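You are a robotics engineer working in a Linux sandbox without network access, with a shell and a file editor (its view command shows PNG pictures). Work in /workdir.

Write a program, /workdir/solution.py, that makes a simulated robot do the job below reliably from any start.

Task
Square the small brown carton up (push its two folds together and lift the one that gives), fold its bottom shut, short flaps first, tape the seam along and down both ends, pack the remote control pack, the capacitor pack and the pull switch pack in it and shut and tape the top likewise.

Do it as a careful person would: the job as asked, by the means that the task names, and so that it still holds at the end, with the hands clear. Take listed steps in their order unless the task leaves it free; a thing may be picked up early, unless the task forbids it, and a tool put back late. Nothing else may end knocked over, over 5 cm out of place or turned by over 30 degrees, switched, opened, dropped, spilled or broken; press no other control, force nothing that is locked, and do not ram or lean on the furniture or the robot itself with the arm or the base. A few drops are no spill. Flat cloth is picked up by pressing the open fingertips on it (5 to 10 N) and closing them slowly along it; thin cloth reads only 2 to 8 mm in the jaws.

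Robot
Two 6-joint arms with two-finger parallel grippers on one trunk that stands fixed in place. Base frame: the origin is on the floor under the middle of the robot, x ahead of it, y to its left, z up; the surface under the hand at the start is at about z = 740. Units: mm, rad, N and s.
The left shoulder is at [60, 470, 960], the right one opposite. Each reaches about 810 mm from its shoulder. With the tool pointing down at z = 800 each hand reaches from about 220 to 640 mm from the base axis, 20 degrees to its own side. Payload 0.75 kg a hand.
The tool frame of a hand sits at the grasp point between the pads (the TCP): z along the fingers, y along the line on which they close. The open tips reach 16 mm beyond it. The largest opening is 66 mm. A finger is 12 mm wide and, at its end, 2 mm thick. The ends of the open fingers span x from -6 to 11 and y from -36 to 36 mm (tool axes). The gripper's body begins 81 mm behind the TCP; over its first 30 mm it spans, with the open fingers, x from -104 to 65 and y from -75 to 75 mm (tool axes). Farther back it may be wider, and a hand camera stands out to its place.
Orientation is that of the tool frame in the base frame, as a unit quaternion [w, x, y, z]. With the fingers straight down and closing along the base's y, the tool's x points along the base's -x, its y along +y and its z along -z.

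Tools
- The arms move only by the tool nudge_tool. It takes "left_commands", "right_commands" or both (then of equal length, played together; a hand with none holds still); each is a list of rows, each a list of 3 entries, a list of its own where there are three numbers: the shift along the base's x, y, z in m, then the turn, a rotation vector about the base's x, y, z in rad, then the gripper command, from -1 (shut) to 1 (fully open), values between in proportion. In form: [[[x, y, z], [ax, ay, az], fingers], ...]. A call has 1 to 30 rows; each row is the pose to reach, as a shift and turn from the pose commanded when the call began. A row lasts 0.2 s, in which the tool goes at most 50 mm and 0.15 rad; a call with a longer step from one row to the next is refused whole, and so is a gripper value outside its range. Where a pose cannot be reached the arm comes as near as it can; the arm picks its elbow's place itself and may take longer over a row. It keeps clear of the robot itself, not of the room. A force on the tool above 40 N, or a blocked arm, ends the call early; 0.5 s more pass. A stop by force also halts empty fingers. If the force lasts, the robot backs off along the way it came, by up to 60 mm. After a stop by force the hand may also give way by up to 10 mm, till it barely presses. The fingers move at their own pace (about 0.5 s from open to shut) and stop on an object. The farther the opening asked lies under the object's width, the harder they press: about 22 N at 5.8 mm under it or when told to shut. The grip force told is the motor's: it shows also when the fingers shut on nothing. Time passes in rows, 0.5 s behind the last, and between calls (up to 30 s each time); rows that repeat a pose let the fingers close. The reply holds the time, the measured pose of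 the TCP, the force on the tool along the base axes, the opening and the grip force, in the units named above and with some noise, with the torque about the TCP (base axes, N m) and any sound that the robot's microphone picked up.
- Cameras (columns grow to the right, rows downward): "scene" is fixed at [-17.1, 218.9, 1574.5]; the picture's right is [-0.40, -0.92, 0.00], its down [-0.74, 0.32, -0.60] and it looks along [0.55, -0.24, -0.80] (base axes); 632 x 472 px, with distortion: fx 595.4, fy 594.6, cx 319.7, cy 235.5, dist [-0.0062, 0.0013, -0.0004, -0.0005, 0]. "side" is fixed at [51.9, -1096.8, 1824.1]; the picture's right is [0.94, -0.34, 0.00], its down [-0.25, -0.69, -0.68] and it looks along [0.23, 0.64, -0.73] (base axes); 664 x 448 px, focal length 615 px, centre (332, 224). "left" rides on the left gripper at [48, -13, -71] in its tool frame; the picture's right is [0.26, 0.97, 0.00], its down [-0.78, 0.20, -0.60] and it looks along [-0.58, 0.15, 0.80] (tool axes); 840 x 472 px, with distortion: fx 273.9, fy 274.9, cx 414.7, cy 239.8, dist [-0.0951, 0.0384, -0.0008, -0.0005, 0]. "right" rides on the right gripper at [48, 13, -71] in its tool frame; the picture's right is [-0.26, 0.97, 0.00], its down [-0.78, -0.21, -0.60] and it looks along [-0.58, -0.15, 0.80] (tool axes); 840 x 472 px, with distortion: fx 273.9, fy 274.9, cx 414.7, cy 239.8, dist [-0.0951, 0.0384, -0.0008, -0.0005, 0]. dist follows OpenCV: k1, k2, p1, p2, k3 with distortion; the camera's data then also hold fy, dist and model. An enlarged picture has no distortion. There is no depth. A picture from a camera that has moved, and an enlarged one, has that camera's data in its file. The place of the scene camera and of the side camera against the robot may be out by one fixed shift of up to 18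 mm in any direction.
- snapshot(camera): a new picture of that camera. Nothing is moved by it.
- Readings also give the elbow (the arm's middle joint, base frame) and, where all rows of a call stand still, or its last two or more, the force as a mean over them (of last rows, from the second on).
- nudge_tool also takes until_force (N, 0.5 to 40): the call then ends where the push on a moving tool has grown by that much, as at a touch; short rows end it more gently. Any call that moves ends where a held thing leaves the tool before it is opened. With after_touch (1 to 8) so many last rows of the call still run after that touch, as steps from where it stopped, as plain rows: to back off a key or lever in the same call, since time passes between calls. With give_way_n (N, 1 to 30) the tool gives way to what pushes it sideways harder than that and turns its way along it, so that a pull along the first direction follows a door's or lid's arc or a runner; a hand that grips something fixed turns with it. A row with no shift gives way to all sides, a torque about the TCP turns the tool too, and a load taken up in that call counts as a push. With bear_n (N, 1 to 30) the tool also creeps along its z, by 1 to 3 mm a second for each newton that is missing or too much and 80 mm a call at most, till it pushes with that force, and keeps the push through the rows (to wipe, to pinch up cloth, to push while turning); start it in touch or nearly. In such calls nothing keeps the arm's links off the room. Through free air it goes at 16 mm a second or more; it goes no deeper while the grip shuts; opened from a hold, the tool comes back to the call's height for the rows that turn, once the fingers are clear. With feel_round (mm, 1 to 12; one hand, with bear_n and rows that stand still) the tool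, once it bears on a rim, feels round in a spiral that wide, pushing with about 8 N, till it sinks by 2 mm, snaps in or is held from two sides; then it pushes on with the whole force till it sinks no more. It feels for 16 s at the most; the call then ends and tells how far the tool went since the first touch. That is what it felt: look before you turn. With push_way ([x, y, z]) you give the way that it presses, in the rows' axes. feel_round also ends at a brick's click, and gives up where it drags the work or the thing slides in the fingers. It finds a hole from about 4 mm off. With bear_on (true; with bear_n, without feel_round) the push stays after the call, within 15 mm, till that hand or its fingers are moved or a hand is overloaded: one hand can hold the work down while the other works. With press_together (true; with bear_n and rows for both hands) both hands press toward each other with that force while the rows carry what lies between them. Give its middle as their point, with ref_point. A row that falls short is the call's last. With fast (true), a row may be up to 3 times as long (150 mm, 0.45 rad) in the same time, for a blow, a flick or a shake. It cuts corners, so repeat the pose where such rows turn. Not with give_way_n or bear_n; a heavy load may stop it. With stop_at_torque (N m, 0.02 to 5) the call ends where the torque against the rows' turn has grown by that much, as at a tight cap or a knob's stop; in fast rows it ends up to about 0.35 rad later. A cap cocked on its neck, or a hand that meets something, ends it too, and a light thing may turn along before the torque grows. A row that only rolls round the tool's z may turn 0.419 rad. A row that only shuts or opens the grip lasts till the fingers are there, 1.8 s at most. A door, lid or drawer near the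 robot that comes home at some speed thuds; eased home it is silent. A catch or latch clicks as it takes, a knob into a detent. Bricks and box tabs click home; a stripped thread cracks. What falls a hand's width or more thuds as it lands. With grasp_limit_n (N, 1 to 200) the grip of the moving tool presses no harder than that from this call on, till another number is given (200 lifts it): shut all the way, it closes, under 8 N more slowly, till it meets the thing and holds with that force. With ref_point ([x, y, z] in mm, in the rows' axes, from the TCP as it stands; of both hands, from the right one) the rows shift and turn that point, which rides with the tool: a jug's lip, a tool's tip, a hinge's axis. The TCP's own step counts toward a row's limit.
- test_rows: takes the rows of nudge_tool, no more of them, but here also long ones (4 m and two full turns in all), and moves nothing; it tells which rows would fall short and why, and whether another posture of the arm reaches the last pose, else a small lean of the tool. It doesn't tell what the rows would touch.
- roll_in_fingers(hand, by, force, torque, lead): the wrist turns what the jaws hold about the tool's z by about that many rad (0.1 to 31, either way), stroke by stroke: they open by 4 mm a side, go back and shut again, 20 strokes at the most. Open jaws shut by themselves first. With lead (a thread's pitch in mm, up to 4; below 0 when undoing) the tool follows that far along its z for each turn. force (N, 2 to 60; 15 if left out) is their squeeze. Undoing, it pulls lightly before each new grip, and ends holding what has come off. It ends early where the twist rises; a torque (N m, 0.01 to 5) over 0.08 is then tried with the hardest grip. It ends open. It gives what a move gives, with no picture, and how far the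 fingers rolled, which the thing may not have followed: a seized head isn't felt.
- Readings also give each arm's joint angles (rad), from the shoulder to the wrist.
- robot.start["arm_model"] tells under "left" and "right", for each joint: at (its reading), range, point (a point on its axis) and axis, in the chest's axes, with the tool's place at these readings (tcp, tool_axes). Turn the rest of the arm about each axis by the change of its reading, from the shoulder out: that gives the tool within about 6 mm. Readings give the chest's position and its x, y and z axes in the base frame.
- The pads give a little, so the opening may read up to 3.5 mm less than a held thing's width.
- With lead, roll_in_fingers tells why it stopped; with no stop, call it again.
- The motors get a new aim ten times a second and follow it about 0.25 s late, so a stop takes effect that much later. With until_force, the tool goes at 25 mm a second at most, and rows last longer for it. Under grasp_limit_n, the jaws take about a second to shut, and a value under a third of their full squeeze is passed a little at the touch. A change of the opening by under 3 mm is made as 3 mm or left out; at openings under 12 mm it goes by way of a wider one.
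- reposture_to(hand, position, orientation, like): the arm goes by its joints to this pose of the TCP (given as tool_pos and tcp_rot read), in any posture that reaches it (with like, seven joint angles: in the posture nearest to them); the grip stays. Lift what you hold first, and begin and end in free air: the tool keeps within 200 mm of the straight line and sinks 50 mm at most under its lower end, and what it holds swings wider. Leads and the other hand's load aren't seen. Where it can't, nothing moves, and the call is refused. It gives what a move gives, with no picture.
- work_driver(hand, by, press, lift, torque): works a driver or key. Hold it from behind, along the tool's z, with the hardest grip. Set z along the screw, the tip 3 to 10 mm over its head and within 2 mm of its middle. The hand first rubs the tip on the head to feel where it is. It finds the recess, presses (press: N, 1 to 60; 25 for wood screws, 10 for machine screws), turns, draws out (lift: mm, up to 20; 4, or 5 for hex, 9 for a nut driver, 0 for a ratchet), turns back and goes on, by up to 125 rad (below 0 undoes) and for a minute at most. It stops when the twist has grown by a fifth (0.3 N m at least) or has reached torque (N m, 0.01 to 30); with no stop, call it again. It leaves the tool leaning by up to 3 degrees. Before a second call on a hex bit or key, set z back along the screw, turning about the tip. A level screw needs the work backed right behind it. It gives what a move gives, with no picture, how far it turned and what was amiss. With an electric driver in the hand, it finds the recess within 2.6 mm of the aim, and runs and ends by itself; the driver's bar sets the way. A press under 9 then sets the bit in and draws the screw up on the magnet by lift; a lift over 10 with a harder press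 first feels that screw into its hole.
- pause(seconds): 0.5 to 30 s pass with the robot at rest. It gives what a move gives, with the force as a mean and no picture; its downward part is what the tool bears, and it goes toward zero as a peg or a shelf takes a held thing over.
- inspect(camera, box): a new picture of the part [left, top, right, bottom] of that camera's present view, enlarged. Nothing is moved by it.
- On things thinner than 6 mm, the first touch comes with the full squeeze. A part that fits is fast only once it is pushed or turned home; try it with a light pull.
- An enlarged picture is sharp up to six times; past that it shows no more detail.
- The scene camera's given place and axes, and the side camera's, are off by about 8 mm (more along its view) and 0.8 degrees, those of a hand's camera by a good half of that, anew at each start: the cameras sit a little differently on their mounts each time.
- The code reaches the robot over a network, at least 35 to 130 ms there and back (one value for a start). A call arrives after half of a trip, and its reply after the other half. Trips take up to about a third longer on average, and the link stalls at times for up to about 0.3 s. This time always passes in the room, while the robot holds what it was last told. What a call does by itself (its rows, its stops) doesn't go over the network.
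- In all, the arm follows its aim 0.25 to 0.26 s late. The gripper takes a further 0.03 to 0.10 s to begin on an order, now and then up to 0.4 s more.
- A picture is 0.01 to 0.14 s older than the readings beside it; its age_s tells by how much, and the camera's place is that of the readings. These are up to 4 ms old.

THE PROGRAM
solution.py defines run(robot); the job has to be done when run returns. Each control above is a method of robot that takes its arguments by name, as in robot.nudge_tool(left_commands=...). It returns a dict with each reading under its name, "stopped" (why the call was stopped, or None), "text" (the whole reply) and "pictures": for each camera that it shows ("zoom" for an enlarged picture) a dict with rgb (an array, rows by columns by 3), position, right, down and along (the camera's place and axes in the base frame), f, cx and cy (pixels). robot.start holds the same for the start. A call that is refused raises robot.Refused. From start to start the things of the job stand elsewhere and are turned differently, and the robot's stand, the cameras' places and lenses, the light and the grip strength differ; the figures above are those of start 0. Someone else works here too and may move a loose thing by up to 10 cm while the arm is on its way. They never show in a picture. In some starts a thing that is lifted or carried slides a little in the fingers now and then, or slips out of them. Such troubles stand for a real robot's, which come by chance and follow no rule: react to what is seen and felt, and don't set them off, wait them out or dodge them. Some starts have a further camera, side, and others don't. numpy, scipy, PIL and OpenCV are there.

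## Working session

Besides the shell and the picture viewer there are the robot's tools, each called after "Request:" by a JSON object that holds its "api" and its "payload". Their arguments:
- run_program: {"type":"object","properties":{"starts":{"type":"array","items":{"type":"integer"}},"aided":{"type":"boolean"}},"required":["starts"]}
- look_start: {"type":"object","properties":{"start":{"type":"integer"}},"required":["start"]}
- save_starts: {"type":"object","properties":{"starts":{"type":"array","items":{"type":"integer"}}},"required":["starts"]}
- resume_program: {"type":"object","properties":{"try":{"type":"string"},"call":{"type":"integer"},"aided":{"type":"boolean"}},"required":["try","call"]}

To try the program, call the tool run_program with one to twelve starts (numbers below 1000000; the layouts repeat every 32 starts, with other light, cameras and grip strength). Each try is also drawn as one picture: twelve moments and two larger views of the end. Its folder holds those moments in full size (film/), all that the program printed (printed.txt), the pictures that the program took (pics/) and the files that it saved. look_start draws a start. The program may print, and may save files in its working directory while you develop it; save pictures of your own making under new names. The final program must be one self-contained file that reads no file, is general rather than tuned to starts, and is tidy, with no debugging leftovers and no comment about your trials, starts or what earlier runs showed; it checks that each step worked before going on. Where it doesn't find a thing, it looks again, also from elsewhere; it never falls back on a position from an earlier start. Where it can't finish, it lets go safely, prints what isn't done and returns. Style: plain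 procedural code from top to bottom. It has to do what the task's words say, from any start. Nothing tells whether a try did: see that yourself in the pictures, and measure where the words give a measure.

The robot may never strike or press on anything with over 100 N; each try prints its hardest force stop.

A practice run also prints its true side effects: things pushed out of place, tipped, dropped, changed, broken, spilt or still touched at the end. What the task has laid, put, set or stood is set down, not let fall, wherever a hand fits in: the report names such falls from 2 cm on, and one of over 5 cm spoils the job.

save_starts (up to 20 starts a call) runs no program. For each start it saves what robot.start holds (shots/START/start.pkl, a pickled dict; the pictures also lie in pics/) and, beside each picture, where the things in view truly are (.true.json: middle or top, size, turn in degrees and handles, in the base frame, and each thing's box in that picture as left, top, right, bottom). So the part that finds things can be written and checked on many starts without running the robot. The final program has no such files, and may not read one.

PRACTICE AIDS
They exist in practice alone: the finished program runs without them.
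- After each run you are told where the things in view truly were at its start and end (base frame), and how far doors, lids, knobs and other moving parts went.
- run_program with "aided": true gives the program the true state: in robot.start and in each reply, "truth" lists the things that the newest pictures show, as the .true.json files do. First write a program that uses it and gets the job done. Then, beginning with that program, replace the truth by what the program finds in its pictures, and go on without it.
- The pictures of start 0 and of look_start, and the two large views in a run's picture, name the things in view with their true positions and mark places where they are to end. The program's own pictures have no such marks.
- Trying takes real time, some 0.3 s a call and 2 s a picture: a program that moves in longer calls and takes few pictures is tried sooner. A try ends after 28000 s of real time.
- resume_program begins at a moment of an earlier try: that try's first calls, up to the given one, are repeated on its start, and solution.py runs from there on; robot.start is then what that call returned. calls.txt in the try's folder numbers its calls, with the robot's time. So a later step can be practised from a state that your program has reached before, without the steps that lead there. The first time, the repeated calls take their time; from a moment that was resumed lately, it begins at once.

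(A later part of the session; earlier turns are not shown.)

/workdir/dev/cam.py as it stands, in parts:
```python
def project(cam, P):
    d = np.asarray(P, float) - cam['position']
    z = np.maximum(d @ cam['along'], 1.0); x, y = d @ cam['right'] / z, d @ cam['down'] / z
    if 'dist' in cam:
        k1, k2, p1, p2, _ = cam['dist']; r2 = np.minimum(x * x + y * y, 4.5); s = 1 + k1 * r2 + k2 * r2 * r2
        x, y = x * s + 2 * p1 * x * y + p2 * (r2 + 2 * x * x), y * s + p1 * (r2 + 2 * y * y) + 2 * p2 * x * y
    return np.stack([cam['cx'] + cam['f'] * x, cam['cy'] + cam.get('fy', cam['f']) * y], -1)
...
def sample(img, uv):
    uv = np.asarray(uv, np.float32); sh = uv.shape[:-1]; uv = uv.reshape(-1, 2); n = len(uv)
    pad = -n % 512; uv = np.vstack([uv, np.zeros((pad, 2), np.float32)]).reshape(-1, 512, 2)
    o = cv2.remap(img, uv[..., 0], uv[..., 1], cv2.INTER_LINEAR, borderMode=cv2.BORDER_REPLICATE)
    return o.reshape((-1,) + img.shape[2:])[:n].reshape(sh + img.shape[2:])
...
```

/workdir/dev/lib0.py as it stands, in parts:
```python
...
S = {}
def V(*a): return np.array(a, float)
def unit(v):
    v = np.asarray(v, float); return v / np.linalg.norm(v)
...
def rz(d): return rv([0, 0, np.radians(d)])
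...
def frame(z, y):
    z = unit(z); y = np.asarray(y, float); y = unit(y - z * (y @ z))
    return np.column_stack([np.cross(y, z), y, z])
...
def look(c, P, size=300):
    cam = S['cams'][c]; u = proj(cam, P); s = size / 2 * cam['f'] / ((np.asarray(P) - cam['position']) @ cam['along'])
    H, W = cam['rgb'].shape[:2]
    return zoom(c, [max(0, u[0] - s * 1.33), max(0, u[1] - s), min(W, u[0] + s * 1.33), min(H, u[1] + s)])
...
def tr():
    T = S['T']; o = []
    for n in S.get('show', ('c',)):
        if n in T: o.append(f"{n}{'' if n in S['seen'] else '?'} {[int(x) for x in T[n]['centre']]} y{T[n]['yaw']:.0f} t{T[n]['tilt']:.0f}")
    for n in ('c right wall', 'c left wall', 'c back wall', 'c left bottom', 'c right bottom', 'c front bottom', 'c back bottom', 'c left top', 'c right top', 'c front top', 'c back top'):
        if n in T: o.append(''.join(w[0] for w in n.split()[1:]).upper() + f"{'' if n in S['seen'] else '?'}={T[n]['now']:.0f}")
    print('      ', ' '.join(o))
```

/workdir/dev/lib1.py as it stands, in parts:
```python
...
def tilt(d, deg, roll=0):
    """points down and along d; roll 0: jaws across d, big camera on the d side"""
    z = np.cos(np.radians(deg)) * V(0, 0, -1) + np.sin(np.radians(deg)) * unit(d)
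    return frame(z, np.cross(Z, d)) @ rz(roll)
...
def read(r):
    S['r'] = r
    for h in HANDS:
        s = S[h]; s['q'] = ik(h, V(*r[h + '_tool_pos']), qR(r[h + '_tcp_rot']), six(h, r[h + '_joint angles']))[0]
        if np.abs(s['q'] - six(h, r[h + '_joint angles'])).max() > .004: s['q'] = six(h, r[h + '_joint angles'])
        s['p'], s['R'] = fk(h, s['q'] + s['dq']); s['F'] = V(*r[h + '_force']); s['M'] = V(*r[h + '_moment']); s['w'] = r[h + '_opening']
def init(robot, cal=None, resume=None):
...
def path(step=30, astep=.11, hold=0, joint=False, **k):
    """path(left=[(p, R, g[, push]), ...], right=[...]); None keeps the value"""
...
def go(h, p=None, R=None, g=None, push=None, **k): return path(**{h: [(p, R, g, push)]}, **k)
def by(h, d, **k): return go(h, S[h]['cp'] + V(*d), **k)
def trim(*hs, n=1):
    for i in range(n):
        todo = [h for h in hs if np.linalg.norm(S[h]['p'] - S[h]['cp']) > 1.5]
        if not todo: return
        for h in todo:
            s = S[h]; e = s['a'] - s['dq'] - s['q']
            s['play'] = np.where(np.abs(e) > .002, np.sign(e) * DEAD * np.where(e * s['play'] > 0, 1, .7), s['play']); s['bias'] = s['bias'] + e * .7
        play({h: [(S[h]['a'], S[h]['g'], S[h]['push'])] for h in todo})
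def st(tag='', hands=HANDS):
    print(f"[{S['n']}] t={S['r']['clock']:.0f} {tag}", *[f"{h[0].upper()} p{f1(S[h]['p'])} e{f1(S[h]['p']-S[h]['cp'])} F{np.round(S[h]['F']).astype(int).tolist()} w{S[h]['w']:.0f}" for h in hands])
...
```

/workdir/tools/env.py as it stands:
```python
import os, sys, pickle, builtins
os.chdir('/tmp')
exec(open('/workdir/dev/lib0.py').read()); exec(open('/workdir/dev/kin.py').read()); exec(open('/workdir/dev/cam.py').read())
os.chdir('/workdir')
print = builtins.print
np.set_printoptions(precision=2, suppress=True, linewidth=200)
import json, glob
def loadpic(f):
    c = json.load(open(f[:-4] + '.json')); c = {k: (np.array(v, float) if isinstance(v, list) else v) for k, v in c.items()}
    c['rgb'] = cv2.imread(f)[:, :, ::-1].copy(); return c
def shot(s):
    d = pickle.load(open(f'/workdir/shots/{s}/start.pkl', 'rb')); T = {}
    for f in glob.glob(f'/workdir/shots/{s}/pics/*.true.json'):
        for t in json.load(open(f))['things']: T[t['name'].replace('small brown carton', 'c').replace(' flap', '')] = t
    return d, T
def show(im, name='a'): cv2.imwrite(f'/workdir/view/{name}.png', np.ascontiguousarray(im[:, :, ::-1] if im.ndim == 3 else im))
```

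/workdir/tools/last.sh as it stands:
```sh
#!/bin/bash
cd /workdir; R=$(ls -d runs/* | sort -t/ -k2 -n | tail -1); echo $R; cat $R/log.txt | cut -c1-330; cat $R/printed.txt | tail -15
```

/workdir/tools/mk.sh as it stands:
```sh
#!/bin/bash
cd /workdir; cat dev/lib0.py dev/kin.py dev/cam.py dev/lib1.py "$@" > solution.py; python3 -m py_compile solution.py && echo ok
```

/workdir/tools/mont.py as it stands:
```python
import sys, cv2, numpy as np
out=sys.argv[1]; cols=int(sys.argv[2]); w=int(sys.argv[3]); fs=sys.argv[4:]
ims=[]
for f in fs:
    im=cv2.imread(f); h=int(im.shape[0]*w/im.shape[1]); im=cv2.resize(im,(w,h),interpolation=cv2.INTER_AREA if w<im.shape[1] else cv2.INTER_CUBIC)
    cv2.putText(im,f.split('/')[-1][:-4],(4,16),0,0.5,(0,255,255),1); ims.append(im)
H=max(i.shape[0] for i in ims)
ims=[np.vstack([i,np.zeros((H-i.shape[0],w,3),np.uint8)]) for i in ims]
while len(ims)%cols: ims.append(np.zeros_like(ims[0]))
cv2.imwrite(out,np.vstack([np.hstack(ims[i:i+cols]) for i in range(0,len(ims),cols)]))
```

Request:
{"api": "run_program", "payload": {"starts": [24], "aided": true}}

```text
start 24: the program ran to its end; ended at 31 s after 21 calls; force stops 1, the hardest at 40 N; side effects: none; picture: runs/014_start24/film.png
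truly, at the start (base frame, mm): small brown carton middle [378.0, 115.0, 742.0], turned -90.0 degrees; remote control pack middle [573.0, -40.0, 755.0], turned -91.0 degrees; small brown carton inside top [333.0, 115.0, 818.0], turned -90.0 degrees; capacitor pack middle [573.0, -215.0, 759.0], turned -88.0 degrees; pull switch pack middle [483.0, -225.0, 757.0], turned -91.0 degrees; small brown carton left bottom flap middle [293.0, 150.0, 748.0], turned to 0.0 degrees (shut 90.0, open 0.0); small brown carton left wall middle [378.0, 150.0, 748.0], turned to 2.0 degrees (shut 90.0, open 0.0); small brown carton front bottom flap middle [289.0, 115.0, 742.0], turned to 0.0 degrees (shut 90.0, open 0.0); small brown carton back bottom flap middle [289.0, -35.0, 751.0], turned to 0.0 degrees (shut 90.0, open 0.0); small brown carton right bottom flap middle [293.0, -70.0, 744.0], turned to -0.0 degrees (shut 90.0, open 0.0); small brown carton back wall middle [378.0, -35.0, 751.0], turned to 178.0 degrees (shut 90.0, open 0.0); small brown carton left top flap middle [463.0, 150.0, 748.0], turned to 0.0 degrees (shut 90.0, open 0.0); small brown carton right wall middle [378.0, -70.0, 744.0], turned to 2.0 degrees (shut 90.0, open 0.0); small brown carton front top flap middle [467.0, 115.0, 742.0], turned to 0.0 degrees (shut 90.0, open 0.0); small brown carton back top flap middle [467.0, -35.0, 751.0], turned to 0.0 degrees (shut 90.0, open 0.0); small brown carton right top flap middle [463.0, -70.0, 744.0], turned to -0.0 degrees (shut 90.0, open 0.0)
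truly, at the end (base frame, mm): remote control pack middle [574.0, -40.0, 755.0], turned -91.0 degrees; small brown carton inside top [356.0, 129.0, 818.0], turned -87.0 degrees; capacitor pack middle [573.0, -215.0, 759.0], turned -88.0 degrees; pull switch pack middle [483.0, -225.0, 757.0], turned -91.0 degrees; small brown carton left wall middle [399.0, 167.0, 748.0], turned to 2.0 degrees (shut 90.0, open 0.0); small brown carton left bottom flap middle [314.0, 162.0, 749.0], turned to -1.1 degrees (shut 90.0, open 0.0); small brown carton left top flap middle [484.0, 171.0, 748.0], turned to 0.2 degrees (shut 90.0, open 0.0); small brown carton front bottom flap middle [312.0, 127.0, 743.0], turned to 1.2 degrees (shut 90.0, open 0.0); red tape gun middle [427.0, 364.0, 769.0], turned 12.0 degrees; small brown carton right bottom flap middle [326.0, -57.0, 745.0], turned to 0.5 degrees (shut 90.0, open 0.0); small brown carton front top flap middle [489.0, 136.0, 742.0], turned to 0.1 degrees (shut 90.0, open 0.0); small brown carton right wall middle [410.0, -53.0, 744.0], turned to 2.0 degrees (shut 90.0, open 0.0); small brown carton back bottom flap middle [320.0, -23.0, 751.0], turned to -0.2 degrees (shut 90.0, open 0.0); small brown carton back wall middle [409.0, -18.0, 751.0], turned to 178.0 degrees (shut 90.0, open 0.0); small brown carton right top flap middle [495.0, -49.0, 745.0], turned to 0.7 degrees (shut 90.0, open 0.0); small brown carton back top flap middle [497.0, -13.0, 751.0], turned to -0.8 degrees (shut 90.0, open 0.0)
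truly, parts that move: small brown carton left bottom flap turns from 90 (shut) to 0 (open) degrees: 0 at the start, -1.1 to 0 on the way, -1.1 at the end; small brown carton left wall turns from 90 (shut) to 0 (open) degrees: 2 at the start, 2 to 2.1 on the way, 2 at the end; small brown carton front bottom flap turns from 90 (shut) to 0 (open) degrees: 0 at the start, 0 to 1.2 on the way, 1.2 at the end; small brown carton back bottom flap turns from 90 (shut) to 0 (open) degrees: 0 at the start, -0.2 to 0.1 on the way, -0.2 at the end; small brown carton right bottom flap turns from 90 (shut) to 0 (open) degrees: -0 at the start, -0.1 to 0.5 on the way, 0.5 at the end; small brown carton back wall turns from 90 (shut) to 0 (open) degrees: 178 at the start, 177.9 to 178 on the way, 178 at the end; small brown carton left top flap turns from 90 (shut) to 0 (open) degrees: 0 at the start, 0 to 0.2 on the way, 0.2 at the end; small brown carton right wall turns from 90 (shut) to 0 (open) degrees: 2 at the start, 2 to 2.1 on the way, 2 at the end
```

```bash
cd /workdir; tools/last.sh
```

```text
runs/014_start24
[3] t=7  L p[357.5, 243.1, 852.7] e[-0.5, -1.1, -0.4] F[5, -2, -2] w53 R p[355.7, -159.5, 856.7] e[-2.3, 1.7, 0.8] F[0, 1, 3] w53
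[4] t=8  L p[359.1, 245.8, 762.3] e[1.1, 1.7, -0.8] F[-3, 3, 3] w53 R p[357.0, -160.8, 767.0] e[-1.0, 0.4, 1.1] F[2, 1, 2] w53
[5] t=9  L p[360.2, 244.9, 756.8] e[2.2, 0.8, 3.7] F[-13, 7, 25] w52 R p[356.8, -161.0, 760.5] e[-1.2, 0.3, -0.3] F[1, 1, 2] w53
[6] t=10  L p[365.7, 238.7, 758.6] e[7.7, 4.5, 5.5] F[-6, 30, 17] w53 R p[363.1, -144.9, 762.6] e[5.1, 4.4, 1.7] F[-9, -32, 5] w53
       c [384, 120, 742] y-88 t0 RW=2 LW=2 BW=178 LB=0 RB=-0 FB=0 BB=0 LT=0 RT=-0 FT=0 BT?=0
[7] t=11  L p[366.0, 238.5, 758.7] e[8.0, 4.3, 5.6] F[-6, 29, 16] w53 R p[363.9, -145.1, 764.0] e[5.9, 4.1, -2.9] F[-1, -24, -5] w53
       c [384, 120, 742] y-88 t0 RW=2 LW=2 BW=178 LB=0 RB=-0 FB=0 BB=0 LT=0 RT=-0 FT=0 BT?=0
[8] t=12  L p[366.2, 238.4, 758.8] e[8.2, 4.2, 5.7] F[-8, 29, 17] w53 R p[364.0, -145.3, 768.5] e[6.0, 3.9, -4.4] F[-2, -25, -5] w53
       c [384, 120, 743] y-88 t1 RW=2 LW=2 BW=178 LB=0 RB=-0 FB=0 BB=0 LT=0 RT=-0 FT=0 BT?=0
[9] t=13  L p[366.5, 238.1, 758.8] e[8.5, 3.9, 5.7] F[-7, 28, 16] w53 R p[364.9, -145.1, 775.1] e[6.9, 4.1, -3.7] F[-1, -23, -5] w53
       c [385, 120, 745] y-88 t2 RW=2 LW=2 BW=178 LB=0 RB=0 FB=0 BB=0 LT=0 RT=-0 FT=0 BT?=0
[10] t=14  L p[366.7, 238.1, 758.8] e[8.7, 3.9, 5.7] F[-6, 28, 16] w53 R p[364.8, -144.7, 781.3] e[6.8, 4.5, -3.5] F[-2, -24, -4] w53
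       c [385, 120, 747] y-88 t3 RW=2 LW=2 BW=178 LB=0 RB=0 FB=0 BB=0 LT=0 RT=-0 FT=0 BT?=0
MARK a call 10
[11] t=15 15 L p[367.9, 237.9, 758.8] e[9.9, 3.7, 5.7] F[-9, 28, 17] w53 R p[365.8, -143.9, 791.3] e[7.8, 0.2, -3.4] F[-3, -24, -3] w53
       c [386, 120, 750] y-88 t4 RW=2 LW=2 BW=178 LB=0 RB=0 FB=0 BB=0 LT=0 RT=-0 FT=0 BT?=0
[12] t=16 25 L p[368.3, 238.2, 758.7] e[10.3, 4.0, 5.6] F[-6, 20, 19] w53 R p[368.7, -141.0, 813.7] e[10.7, -5.8, -2.2] F[-3, -24, -2] w54
       c [387, 121, 757] y-88 t8 RW=2 LW=2 BW=178 LB=0 RB=0 FB=0 BB=0 LT=0 RT=-0 FT=0 BT?=0
[13] t=17 35 L p[369.5, 238.8, 758.8] e[11.5, 4.7, 5.7] F[-3, 15, 19] w53 R p[373.5, -137.1, 831.6] e[15.5, -15.0, -3.6] F[-3, -24, 0] w54
       c [389, 122, 762] y-87 t11 RW=2 LW=2 BW=178 LB=0 RB=0 FB=0 BB=0 LT=0 RT=-0 FT=0 BT?=0
[14] t=19 50 L p[372.1, 242.6, 759.0] e[14.1, 8.4, 5.9] F[-3, 13, 19] w53 R p[382.8, -126.9, 857.0] e[24.8, -31.2, -3.8] F[-8, -30, 6] w54
       c [394, 128, 770] y-86 t15 RW=2 LW=2 BW=178 LB=0 RB=0 FB=0 BB=0 LT=0 RT=-0 FT=0 BT?=0
[15] t=20 65 L p[377.8, 251.1, 758.7] e[19.8, 17.0, 5.6] F[-5, 19, 24] w53 R p[399.4, -111.0, 881.5] e[41.4, -48.4, -0.3] F[-9, -36, 9] w54
       c [403, 139, 777] y-84 t19 RW=2 LW=2 BW=178 LB=0 RB=0 FB=0 BB=0 LT=0 RT=-0 FT=0 BT?=0
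   TEXT ['stops so far: 1, the hardest at 40 N', 'stopped in row 2 (right hand): the force on the tool passed its limit at 40 N (the readings are from after the stop); the commanded pose is now the measured one']
[16] t=21 80 L p[379.6, 254.2, 759.2] e[0.0, 0.0, 0.0] F[0, 2, 2] w53 R p[401.9, -109.0, 879.9] e[0.0, 0.0, 0.0] F[4, 4, 1] w53
       c [407, 138, 756] y-84 t8 RW=2 LW=2 BW=178 LB=0 RB=0 FB=0 BB=0 LT=0 RT=-0 FT=0 BT?=0
   TEXT ['stops so far: 1, the hardest at 40 N']
[17] t=24 92 L p[376.8, 250.3, 759.7] e[-2.7, -4.0, 0.5] F[-1, -1, -3] w53 R p[353.7, 15.6, 910.9] e[-4.3, 9.6, 15.1] F[-6, -9, -1] w53
       c [401, 132, 742] y-87 t0 RW=2 LW=2 BW=178 LB=-1 RB=0 FB=1 BB=-0 LT=0 RT?=-0 FT=0 BT=-1
MARK b call 19
   TEXT ['stops so far: 1, the hardest at 40 N']
[20] t=27 off L p[377.1, 250.0, 760.0] e[-2.4, -4.3, 0.8] F[0, 0, -1] w53 R p[360.1, -123.3, 886.0] e[2.1, 0.6, 10.2] F[5, 7, -1] w53
       c [401, 132, 742] y-87 t0 RW=2 LW=2 BW=178 LB=-1 RB=0 FB=1 BB=-0 LT=0 RT=1 FT=0 BT?=-1
       c [401, 132, 742] y-87 t0 RW=2 LW=2 BW=178 LB=-1 RB=0 FB=1 BB=-0 LT=0 RT=1 FT=0 BT?=-1
MARK c call 21
```

```bash
cd /workdir; ls runs/010_start24/pics; python3 tools/mont.py view/a.png 2 760 runs/010_start24/pics/*zoom.png
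```

```text
000_left.json
000_left.png
000_right.json
000_right.png
000_scene.json
000_scene.png
000_side.json
000_side.png
012_zoom.json
012_zoom.png
013_zoom.json
013_zoom.png
024_zoom.json
024_zoom.png
```

View /workdir/view/a.png

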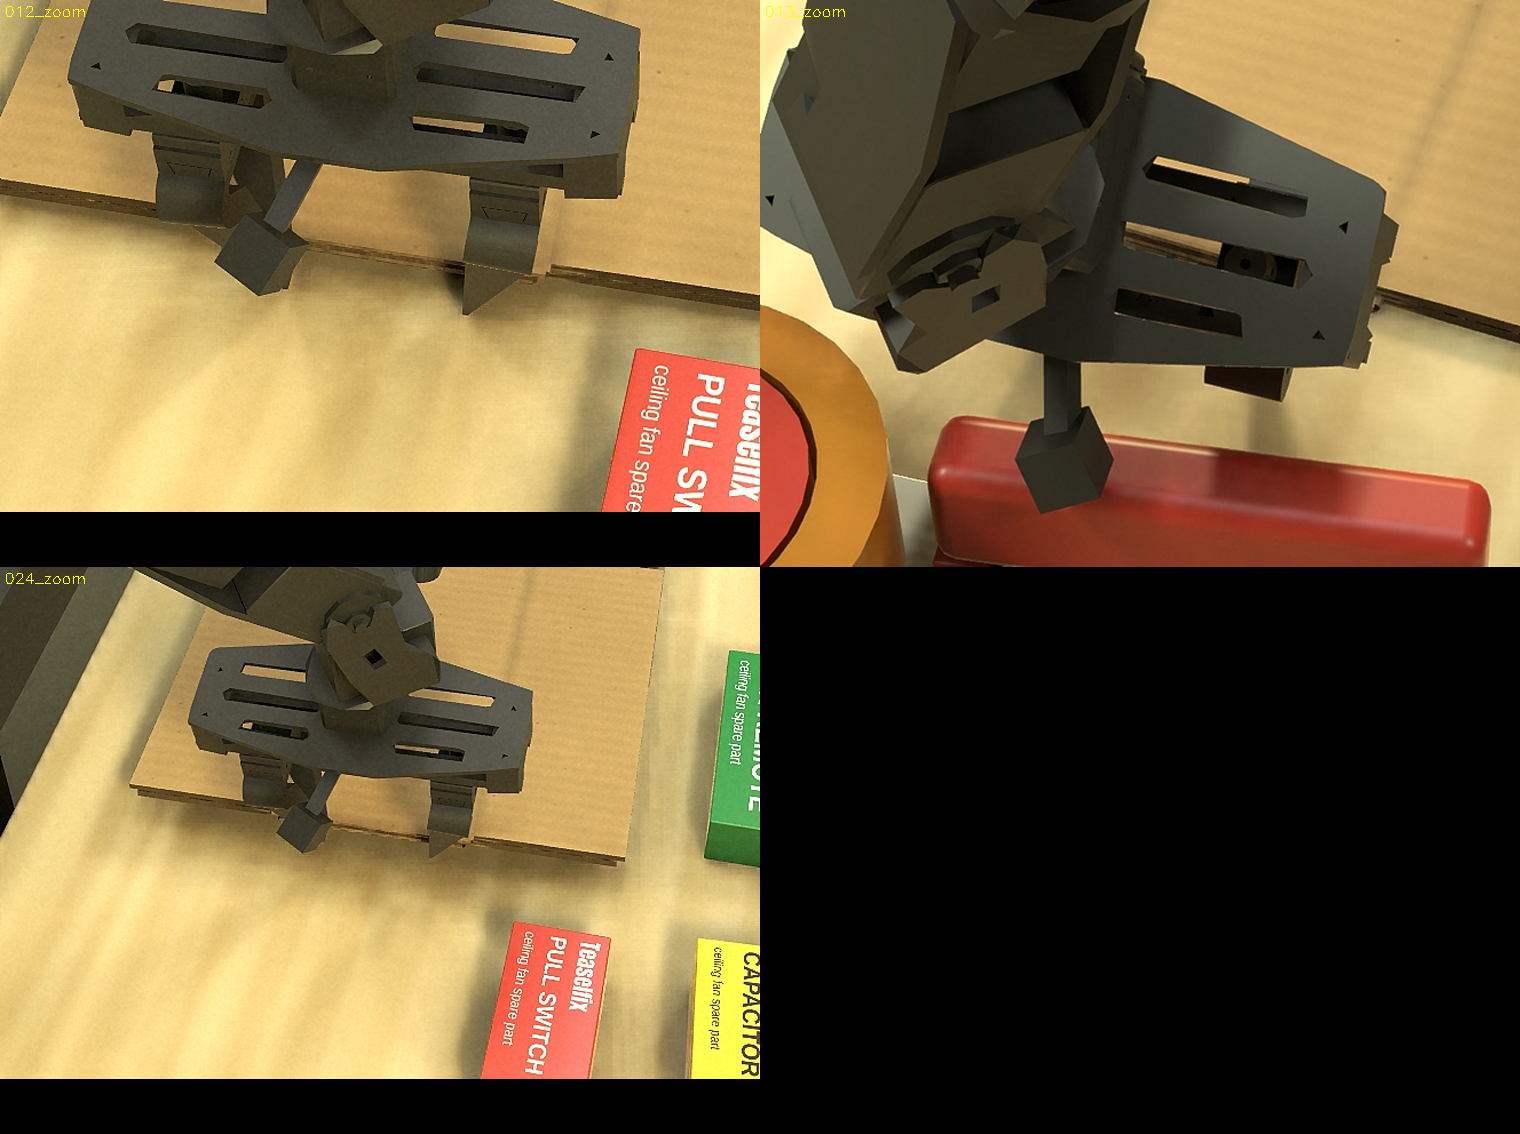

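```bash
cd /workdir; cat > dev/e7.py <<'E'
import pickle
def run(robot):
    init(robot, 24); cam = S['cams']['side']; P = V(520,-400,1050); d = unit(P-cam['position']); out=[]
    z = unit(np.cross(d, Z)); 
    if z[0] < 0: z = -z
    for R, g in ((frame(z, d), -1), (frame(z, d)@rz(90), -1), (frame(z, d)@rz(90), 1)):
        go('right', P, R, g, joint=True, hold=2); st()
        out.append((look('side', S['right']['p']-R[:,2]*70, 240), S['right']['p'], S['right']['R']))
        out.append((look('side', S['right']['p']-R[:,2]*10, 90), S['right']['p'], S['right']['R']))
    pickle.dump(out, open('P.pkl','wb'))
E
tools/mk.sh dev/e7.py
```

```text
ok
```

Request:
{"api": "run_program", "payload": {"starts": [24], "aided": true}}

```text
start 24: the program ran to its end; ended at 16 s after 12 calls; force stops 0; side effects: none; picture: runs/015_start24/film.png
truly, at the start (base frame, mm): small brown carton middle [378.0, 115.0, 742.0], turned -90.0 degrees; remote control pack middle [573.0, -40.0, 755.0], turned -91.0 degrees; small brown carton inside top [333.0, 115.0, 818.0], turned -90.0 degrees; capacitor pack middle [573.0, -215.0, 759.0], turned -88.0 degrees; pull switch pack middle [483.0, -225.0, 757.0], turned -91.0 degrees; small brown carton left bottom flap middle [293.0, 150.0, 748.0], turned to 0.0 degrees (shut 90.0, open 0.0); small brown carton left wall middle [378.0, 150.0, 748.0], turned to 2.0 degrees (shut 90.0, open 0.0); small brown carton front bottom flap middle [289.0, 115.0, 742.0], turned to 0.0 degrees (shut 90.0, open 0.0); small brown carton back bottom flap middle [289.0, -35.0, 751.0], turned to 0.0 degrees (shut 90.0, open 0.0); small brown carton right bottom flap middle [293.0, -70.0, 744.0], turned to -0.0 degrees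 (shut 90.0, open 0.0); small brown carton back wall middle [378.0, -35.0, 751.0], turned to 178.0 degrees (shut 90.0, open 0.0); small brown carton left top flap middle [463.0, 150.0, 748.0], turned to 0.0 degrees (shut 90.0, open 0.0); small brown carton right wall middle [378.0, -70.0, 744.0], turned to 2.0 degrees (shut 90.0, open 0.0); small brown carton front top flap middle [467.0, 115.0, 742.0], turned to 0.0 degrees (shut 90.0, open 0.0); small brown carton back top flap middle [467.0, -35.0, 751.0], turned to 0.0 degrees (shut 90.0, open 0.0); small brown carton right top flap middle [463.0, -70.0, 744.0], turned to -0.0 degrees (shut 90.0, open 0.0)
truly, at the end (base frame, mm): small brown carton middle [378.0, 115.0, 742.0], turned -90.0 degrees; remote control pack middle [573.0, -40.0, 755.0], turned -91.0 degrees; small brown carton inside top [333.0, 115.0, 818.0], turned -90.0 degrees; capacitor pack middle [573.0, -215.0, 759.0], turned -88.0 degrees; pull switch pack middle [483.0, -225.0, 757.0], turned -91.0 degrees; small brown carton left bottom flap middle [293.0, 150.0, 748.0], turned to 0.0 degrees (shut 90.0, open 0.0); small brown carton left wall middle [378.0, 150.0, 748.0], turned to 2.0 degrees (shut 90.0, open 0.0); small brown carton front bottom flap middle [289.0, 115.0, 742.0], turned to 0.0 degrees (shut 90.0, open 0.0); blue plug middle [604.0, -458.0, 746.0], turned 179.0 degrees; green plug middle [640.0, -458.0, 746.0], turned 179.0 degrees; small brown carton left top flap middle [463.0, 150.0, 748.0], turned to 0.0 degrees (shut 90.0, open 0.0); small brown carton front top flap middle [467.0, 115.0, 742.0], turned to 0.0 degrees (shut 90.0, open 0.0); small brown carton back bottom flap middle [289.0, -35.0, 751.0], turned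 to 0.0 degrees (shut 90.0, open 0.0); red plug middle [676.0, -458.0, 746.0], turned 179.0 degrees; small brown carton back wall middle [378.0, -35.0, 751.0], turned to 178.0 degrees (shut 90.0, open 0.0); yellow plug middle [710.0, -458.0, 746.0], turned 1.0 degrees
truly, parts that move: small brown carton left bottom flap turns from 90 (shut) to 0 (open) degrees: 0 at the start, 0 to 0 on the way, 0 at the end; small brown carton left wall turns from 90 (shut) to 0 (open) degrees: 2 at the start, 2 to 2 on the way, 2 at the end; small brown carton front bottom flap turns from 90 (shut) to 0 (open) degrees: 0 at the start, 0 to 0 on the way, 0 at the end; small brown carton back bottom flap turns from 90 (shut) to 0 (open) degrees: 0 at the start, 0 to 0 on the way, 0 at the end; small brown carton right bottom flap turns from 90 (shut) to 0 (open) degrees: -0 at the start, -0 to -0 on the way, -0 at the end; small brown carton back wall turns from 90 (shut) to 0 (open) degrees: 178 at the start, 178 to 178 on the way, 178 at the end; small brown carton left top flap turns from 90 (shut) to 0 (open) degrees: 0 at the start, 0 to 0 on the way, 0 at the end; small brown carton right wall turns from 90 (shut) to 0 (open) degrees: 2 at the start, 2 to 2 on the way, 2 at the end
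```

```bash
cd /workdir; tools/last.sh; python3 - <<'E'
exec(open('/workdir/tools/env.py').read())
O=pickle.load(open(sorted(glob.glob('runs/*/P.pkl'))[-1],'rb')); ims=[]
for i,(c,p,R) in enumerate(O):
    ax=R[:,0] if i<2 else R[:,1]
    res,zz,ww=((.45,(-190,30),(-115,115)) if i%2==0 else (.15,(-45,28.3),(-38.3,38.3)))
    A,B=np.meshgrid(np.arange(*zz,res),np.arange(*ww,res))
    im=sample(c['rgb'],project(c,p+A[...,None]*R[:,2]+B[...,None]*ax)); im=cv2.resize(im,(490,510))
    im=(255*(im/255.)**.6).astype(np.uint8)
    st=20 if i%2==0 else 10
    for t in range(-200,200,st):
        x=int((t-zz[0])/(zz[1]-zz[0])*490); y=int((t-ww[0])/(ww[1]-ww[0])*510)
        cv2.line(im,(x,0),(x,8),(255,0,0),1); cv2.putText(im,str(t),(x-10,20),0,.33,(255,0,0)); cv2.line(im,(0,y),(8,y),(255,0,0),1); cv2.putText(im,str(t),(10,y+3),0,.33,(255,0,0))
    ims.append(im)
show(np.vstack([np.hstack(ims[0::2]),np.hstack(ims[1::2])]))
E
```

```text
runs/015_start24
[4] t=9  L p[327.7, 132.5, 1054.6] e[-0.1, 0.2, 0.3] F[2, -1, 1] w66 R p[519.2, -402.3, 1050.7] e[-0.8, -2.3, 0.7] F[6, 2, -2] w0
[7] t=14  L p[327.7, 132.6, 1054.7] e[-0.1, 0.3, 0.4] F[1, -1, 0] w66 R p[518.4, -402.7, 1053.2] e[-1.6, -2.7, 3.2] F[2, 1, 1] w0
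[10] t=15  L p[327.7, 132.6, 1054.8] e[-0.1, 0.3, 0.5] F[2, -2, 0] w66 R p[518.2, -402.9, 1053.5] e[-1.8, -2.9, 3.5] F[3, 1, -2] w66
```

View /workdir/view/a.png

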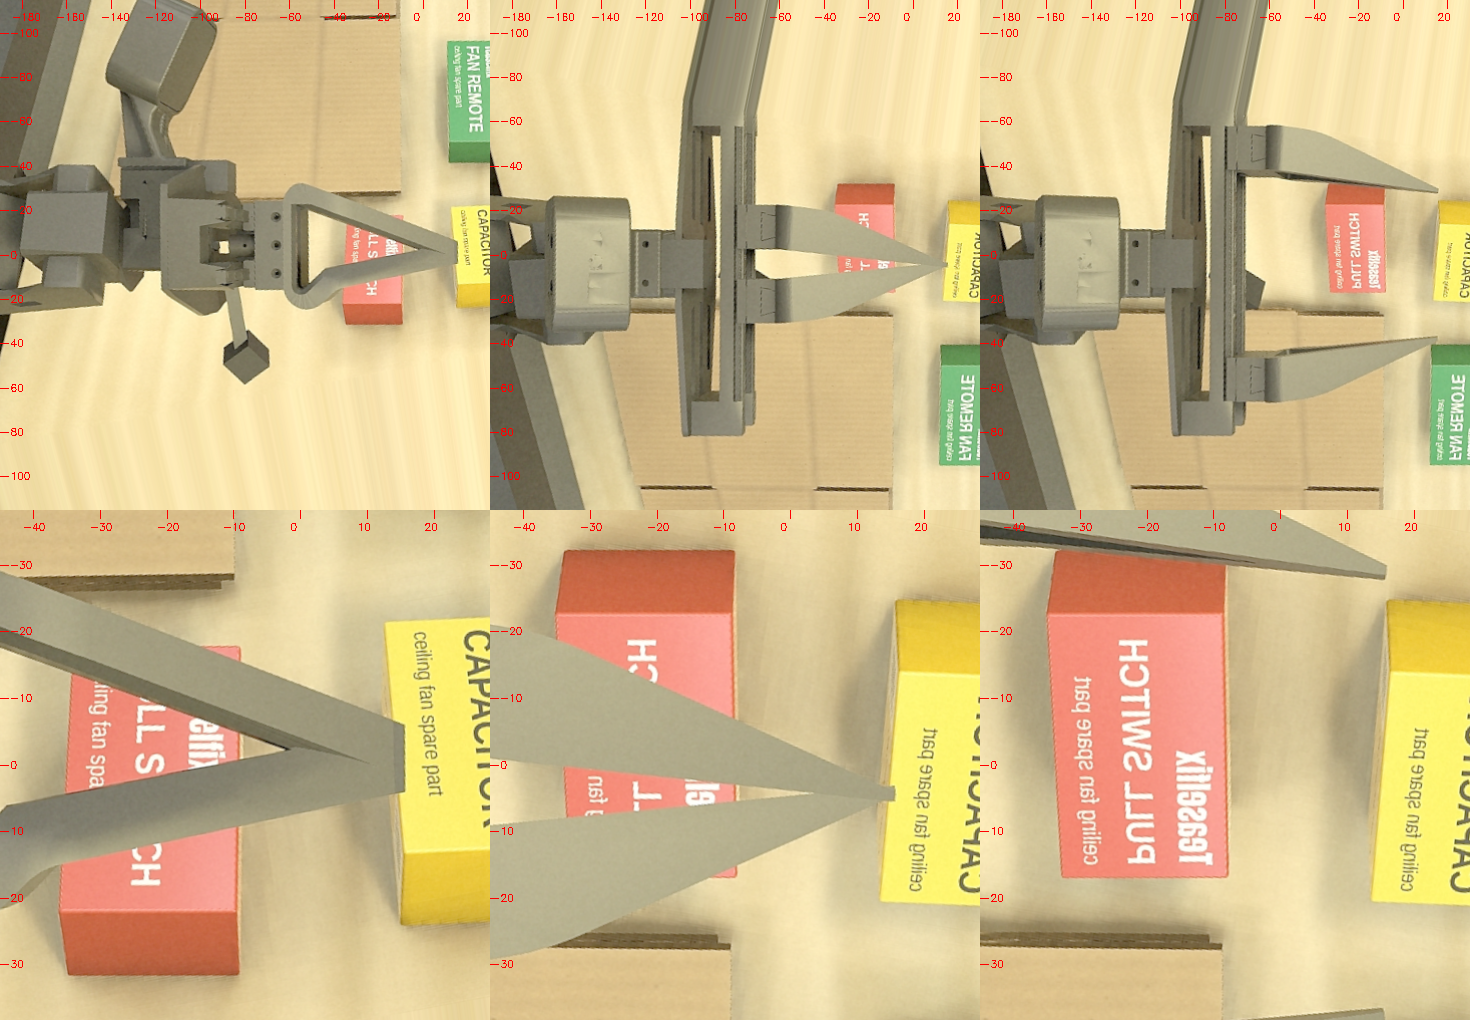

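```bash
cd /workdir
cat > dev/e8.py <<'E'
def run(robot):
    init(robot, 24); T = S['T']
    for i, (tl, rl, gl, trr, zr) in enumerate(((22,0,-1,8,3), (17,0,-1,8,3), (27,0,-1,8,3), (22,0,-1,24,8.3), (18,90,1,8,3), (18,90,1,24,8.3))):
        c = V(*T['c']['centre']); u = rz(T['c']['yaw']) @ X; c[2] = 740
        A = c - u*110; C = c + u*260
        RL = tilt(u, tl, rl); RR = tilt(-u, trr)
        if rl: oL = V(0, 33*np.sign(RL[:,1] @ -u), 16); hl = 0
        else: oL = V(-5.5, 0, 16); hl = 11*np.sin(np.radians(tl))
        pl = lambda d, z: A + u*d + Z*(z+hl) - RL @ oL
        pr = lambda d, z: C - u*d + Z*z - RR @ V(-5.5, 0, 16)
        if i == 0 or rl: path(left=[(pl(-10,60),RL,gl)], right=[(pr(-12,60),RR,-1)], joint=True)
        path(left=[(pl(-10,10),RL,gl), (pl(-10,-2),)], right=[(pr(-12,zr+10),RR,-1), (pr(-12,zr),)]); trim('right'); st('down')
        path(left=[(pl(0,-2),None,None,-Z*3+u*3)], right=[(pr(0,zr),None,None,-u*3)], step=4)
        path(left=[(None,None,None,-Z*3+u*17)], right=[(None,None,None,-u*17)], hold=1); st((tl, rl, trr, zr)); tr()
        for k in range(2):
            by('right', Z*11, step=4); tr()
        st()
        by('right', -Z*22, step=6)
        path(left=[(None,None,None,Z*0),(pl(-10,10),)], right=[(None,None,None,Z*0),(pr(-12,zr+5),)]); tr()
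E
tools/mk.sh dev/e8.py
```

```text
ok
```

Request:
{"api": "run_program", "payload": {"starts": [24], "aided": true}}

```text
start 24: the program ran to its end; ended at 68 s after 52 calls; force stops 1, the hardest at 55 N; side effects: none; picture: runs/016_start24/film.png
truly, at the start (base frame, mm): small brown carton middle [378.0, 115.0, 742.0], turned -90.0 degrees; remote control pack middle [573.0, -40.0, 755.0], turned -91.0 degrees; small brown carton inside top [333.0, 115.0, 818.0], turned -90.0 degrees; capacitor pack middle [573.0, -215.0, 759.0], turned -88.0 degrees; pull switch pack middle [483.0, -225.0, 757.0], turned -91.0 degrees; small brown carton left bottom flap middle [293.0, 150.0, 748.0], turned to 0.0 degrees (shut 90.0, open 0.0); small brown carton left wall middle [378.0, 150.0, 748.0], turned to 2.0 degrees (shut 90.0, open 0.0); small brown carton front bottom flap middle [289.0, 115.0, 742.0], turned to 0.0 degrees (shut 90.0, open 0.0); small brown carton back bottom flap middle [289.0, -35.0, 751.0], turned to 0.0 degrees (shut 90.0, open 0.0); small brown carton right bottom flap middle [293.0, -70.0, 744.0], turned to -0.0 degrees (shut 90.0, open 0.0); small brown carton back wall middle [378.0, -35.0, 751.0], turned to 178.0 degrees (shut 90.0, open 0.0); small brown carton left top flap middle [463.0, 150.0, 748.0], turned to 0.0 degrees (shut 90.0, open 0.0); small brown carton right wall middle [378.0, -70.0, 744.0], turned to 2.0 degrees (shut 90.0, open 0.0); small brown carton front top flap middle [467.0, 115.0, 742.0], turned to 0.0 degrees (shut 90.0, open 0.0); small brown carton back top flap middle [467.0, -35.0, 751.0], turned to 0.0 degrees (shut 90.0, open 0.0); small brown carton right top flap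 middle [463.0, -70.0, 744.0], turned to -0.0 degrees (shut 90.0, open 0.0)
truly, at the end (base frame, mm): small brown carton middle [402.0, 137.0, 742.0], turned -86.0 degrees; remote control pack middle [575.0, -40.0, 755.0], turned -89.0 degrees; small brown carton inside top [358.0, 134.0, 818.0], turned -86.0 degrees; capacitor pack middle [573.0, -215.0, 759.0], turned -88.0 degrees; pull switch pack middle [483.0, -225.0, 757.0], turned -91.0 degrees; small brown carton left wall middle [400.0, 172.0, 748.0], turned to 2.0 degrees (shut 90.0, open 0.0); small brown carton right wall middle [415.0, -48.0, 744.0], turned to 2.0 degrees (shut 90.0, open 0.0); small brown carton left bottom flap middle [315.0, 166.0, 749.0], turned to -1.1 degrees (shut 90.0, open 0.0); small brown carton left top flap middle [484.0, 178.0, 748.0], turned to -0.0 degrees (shut 90.0, open 0.0); small brown carton right bottom flap middle [331.0, -53.0, 745.0], turned to 0.9 degrees (shut 90.0, open 0.0); small brown carton back wall middle [413.0, -12.0, 751.0], turned to 178.0 degrees (shut 90.0, open 0.0); small brown carton right top flap middle [500.0, -41.0, 744.0], turned to 0.0 degrees (shut 90.0, open 0.0); small brown carton front bottom flap middle [314.0, 131.0, 743.0], turned to 1.3 degrees (shut 90.0, open 0.0); small brown carton front top flap middle [491.0, 143.0, 742.0], turned to 0.1 degrees (shut 90.0, open 0.0); red tape gun middle [418.0, 355.0, 769.0], turned 10.0 degrees; small brown carton back bottom flap middle [324.0, -19.0, 751.0], turned to -0.6 degrees (shut 90.0, open 0.0)
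truly, parts that move: small brown carton left bottom flap turns from 90 (shut) to 0 (open) degrees: 0 at the start, -1.1 to 0 on the way, -1.1 at the end; small brown carton left wall turns from 90 (shut) to 0 (open) degrees: 2 at the start, 2 to 13.1 on the way, 2 at the end; small brown carton front bottom flap turns from 90 (shut) to 0 (open) degrees: 0 at the start, 0 to 1.3 on the way, 1.3 at the end; small brown carton back bottom flap turns from 90 (shut) to 0 (open) degrees: 0 at the start, -0.6 to 0.1 on the way, -0.6 at the end; small brown carton right bottom flap turns from 90 (shut) to 0 (open) degrees: -0 at the start, -0 to 0.9 on the way, 0.9 at the end; small brown carton back wall turns from 90 (shut) to 0 (open) degrees: 178 at the start, 166.9 to 178 on the way, 178 at the end; small brown carton left top flap turns from 90 (shut) to 0 (open) degrees: 0 at the start, 0 to 0 on the way, -0 at the end; small brown carton right wall turns from 90 (shut) to 0 (open) degrees: 2 at the start, 2 to 13.1 on the way, 2 at the end
```

```bash
cd /workdir; tools/last.sh | sed 's/ LW=.*//'
```

```text
runs/016_start24
[5] t=8 down L p[375.5, 248.3, 757.2] e[-2.5, 2.2, 2.3] F[-14, 8, 21] w0 R p[376.5, -165.2, 757.4] e[-1.5, -0.5, -0.7] F[-6, -5, 4] w0
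   TEXT ['stops so far: 1, the hardest at 55 N', 'stopped in row 3 (left hand): the force on the tool passed its limit at 55 N (the readings are from after the stop); the commanded pose is now the measured one']
   TEXT ['stops so far: 1, the hardest at 55 N']
[7] t=11 (22, 0, 8, 3) L p[379.0, 243.0, 759.5] e[2.0, -3.8, 2.3] F[1, 15, -2] w0 R p[384.8, -141.4, 762.9] e[5.8, 6.9, 2.8] F[-1, -17, -3] w0
       c [387, 125, 743] y-87 t1 RW=2
   TEXT ['stops so far: 1, the hardest at 55 N']
       c [388, 126, 743] y-87 t1 RW=7
   TEXT ['stops so far: 1, the hardest at 55 N']
       c [389, 126, 743] y-86 t1 RW=13
[9] t=14  L p[379.3, 244.4, 759.7] e[2.3, -2.4, 2.4] F[-1, 16, -2] w0 R p[390.8, -137.1, 790.3] e[11.8, 11.1, 8.2] F[2, -15, -3] w0
   TEXT ['stops so far: 1, the hardest at 55 N']
   TEXT ['stops so far: 1, the hardest at 55 N']
       c [386, 126, 742] y-86 t0 RW=2
   TEXT ['stops so far: 1, the hardest at 55 N']
   TEXT ['stops so far: 1, the hardest at 55 N']
[13] t=18 down L p[381.8, 254.9, 760.3] e[4.9, -0.8, 5.4] F[0, 0, 3] w0 R p[405.4, -152.2, 760.5] e[-0.2, 0.8, 2.4] F[0, 0, 2] w0
   TEXT ['stops so far: 1, the hardest at 55 N']
   TEXT ['stops so far: 1, the hardest at 55 N']
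[15] t=20 (17, 0, 8, 3) L p[382.0, 247.1, 758.2] e[4.3, 1.4, 3.3] F[-6, 20, 1] w0 R p[415.1, -134.8, 763.0] e[10.5, 6.2, 4.9] F[2, -18, 1] w0
       c [390, 130, 742] y-86 t0 RW=2
   TEXT ['stops so far: 1, the hardest at 55 N']
       c [390, 130, 742] y-86 t0 RW=4
   TEXT ['stops so far: 1, the hardest at 55 N']
       c [390, 129, 742] y-86 t0 RW=8
[17] t=23  L p[382.7, 246.4, 758.6] e[5.0, 0.7, 3.7] F[-4, 19, 0] w0 R p[413.2, -134.7, 780.2] e[8.5, 6.4, 0.1] F[1, -17, -4] w0
   TEXT ['stops so far: 1, the hardest at 55 N']
   TEXT ['stops so far: 1, the hardest at 55 N']
       c [390, 129, 742] y-86 t0 RW=2
   TEXT ['stops so far: 1, the hardest at 55 N']
   TEXT ['stops so far: 1, the hardest at 55 N']
[21] t=27 down L p[384.6, 259.6, 761.0] e[3.8, -1.3, 6.3] F[-2, 1, 3] w0 R p[409.5, -149.8, 759.0] e[0.0, 0.2, 0.9] F[-4, -3, 2] w0
   TEXT ['stops so far: 1, the hardest at 55 N']
   TEXT ['stops so far: 1, the hardest at 55 N']
[23] t=30 (27, 0, 8, 3) L p[385.8, 246.4, 763.0] e[4.3, -4.5, 8.3] F[-6, 18, 7] w0 R p[416.1, -130.8, 762.4] e[7.4, 7.2, 4.3] F[1, -19, 3] w0
       c [393, 134, 742] y-85 t0 RW=2
   TEXT ['stops so far: 1, the hardest at 55 N']
       c [393, 134, 743] y-85 t1 RW=2
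   TEXT ['stops so far: 1, the hardest at 55 N']
       c [393, 134, 746] y-85 t2 RW=2
[25] t=32  L p[385.7, 246.0, 763.2] e[4.2, -4.9, 8.4] F[-6, 18, 8] w0 R p[414.6, -130.2, 779.2] e[5.9, 7.8, -0.9] F[0, -16, -5] w0
   TEXT ['stops so far: 1, the hardest at 55 N']
   TEXT ['stops so far: 1, the hardest at 55 N']
       c [394, 135, 742] y-85 t0 RW=2
   TEXT ['stops so far: 1, the hardest at 55 N']
   TEXT ['stops so far: 1, the hardest at 55 N']
[29] t=37 down L p[387.2, 263.4, 760.9] e[4.6, -2.2, 6.0] F[-3, 1, 3] w0 R p[418.3, -148.9, 758.8] e[-0.4, -1.5, -1.8] F[5, 3, 0] w0
   TEXT ['stops so far: 1, the hardest at 55 N']
   TEXT ['stops so far: 1, the hardest at 55 N']
[31] t=40 (22, 0, 24, 8.3) L p[386.6, 254.1, 759.1] e[3.2, -1.5, 4.2] F[-5, 19, 2] w0 R p[417.5, -131.7, 762.5] e[-0.1, 3.8, 1.9] F[-2, -21, 3] w0
       c [393, 136, 743] y-86 t1 RW=3
   TEXT ['stops so far: 1, the hardest at 55 N']
       c [394, 136, 743] y-86 t1 RW=6
   TEXT ['stops so far: 1, the hardest at 55 N']
       c [394, 136, 743] y-86 t1 RW=11
[33] t=42  L p[387.2, 253.9, 759.3] e[3.7, -1.7, 4.4] F[-3, 16, 0] w0 R p[419.2, -130.0, 783.0] e[1.5, 5.5, 0.3] F[3, -14, -3] w0
   TEXT ['stops so far: 1, the hardest at 55 N']
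   TEXT ['stops so far: 1, the hardest at 55 N']
       c [393, 137, 742] y-85 t0 RW=2
   TEXT ['stops so far: 1, the hardest at 55 N']
   TEXT ['stops so far: 1, the hardest at 55 N']
[37] t=50 down L p[385.1, 230.9, 766.7] e[0.3, 0.7, 3.3] F[-2, 2, 2] w66 R p[416.4, -141.2, 757.8] e[-1.0, 0.5, -0.3] F[1, 0, 10] w0
   TEXT ['stops so far: 1, the hardest at 55 N']
   TEXT ['stops so far: 1, the hardest at 55 N']
[39] t=52 (18, 90, 8, 3) L p[394.4, 224.3, 767.9] e[8.7, 4.1, 4.4] F[-6, 23, 2] w66 R p[422.0, -126.1, 758.6] e[5.7, 3.6, 0.5] F[-5, -25, 3] w0
       c [400, 140, 742] y-85 t0 RW=2
   TEXT ['stops so far: 1, the hardest at 55 N']
       c [401, 140, 742] y-85 t0 RW=5
   TEXT ['stops so far: 1, the hardest at 55 N']
       c [401, 140, 742] y-85 t0 RW=11
[41] t=54  L p[396.1, 223.8, 768.4] e[10.4, 3.6, 5.0] F[-4, 20, 1] w66 R p[424.0, -124.0, 780.1] e[7.7, 5.7, 0.0] F[3, -17, -3] w0
   TEXT ['stops so far: 1, the hardest at 55 N']
   TEXT ['stops so far: 1, the hardest at 55 N']
       c [399, 139, 742] y-86 t0 RW=2
   TEXT ['stops so far: 1, the hardest at 55 N']
   TEXT ['stops so far: 1, the hardest at 55 N']
   TEXT ['stops so far: 1, the hardest at 55 N']
[46] t=60 down L p[394.6, 235.2, 768.6] e[2.2, 2.8, 5.2] F[-1, 0, 3] w66 R p[418.1, -144.3, 759.0] e[-0.6, -0.5, -1.6] F[-3, -3, 3] w0
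   TEXT ['stops so far: 1, the hardest at 55 N']
   TEXT ['stops so far: 1, the hardest at 55 N']
[48] t=63 (18, 90, 24, 8.3) L p[398.7, 220.7, 769.2] e[5.5, -1.6, 5.8] F[-7, 22, 4] w66 R p[423.5, -131.0, 762.9] e[5.6, 0.9, 2.2] F[-2, -20, 2] w0
       c [401, 137, 742] y-86 t0 RW=2
   TEXT ['stops so far: 1, the hardest at 55 N']
       c [401, 137, 742] y-86 t0 RW=5
   TEXT ['stops so far: 1, the hardest at 55 N']
       c [402, 136, 742] y-86 t0 RW=10
[50] t=65  L p[399.7, 220.4, 769.4] e[6.5, -2.0, 6.0] F[-6, 21, 3] w66 R p[425.4, -129.8, 782.9] e[7.5, 2.0, 0.2] F[4, -17, -3] w0
   TEXT ['stops so far: 1, the hardest at 55 N']
   TEXT ['stops so far: 1, the hardest at 55 N']
       c [402, 137, 742] y-86 t0 RW=2
```

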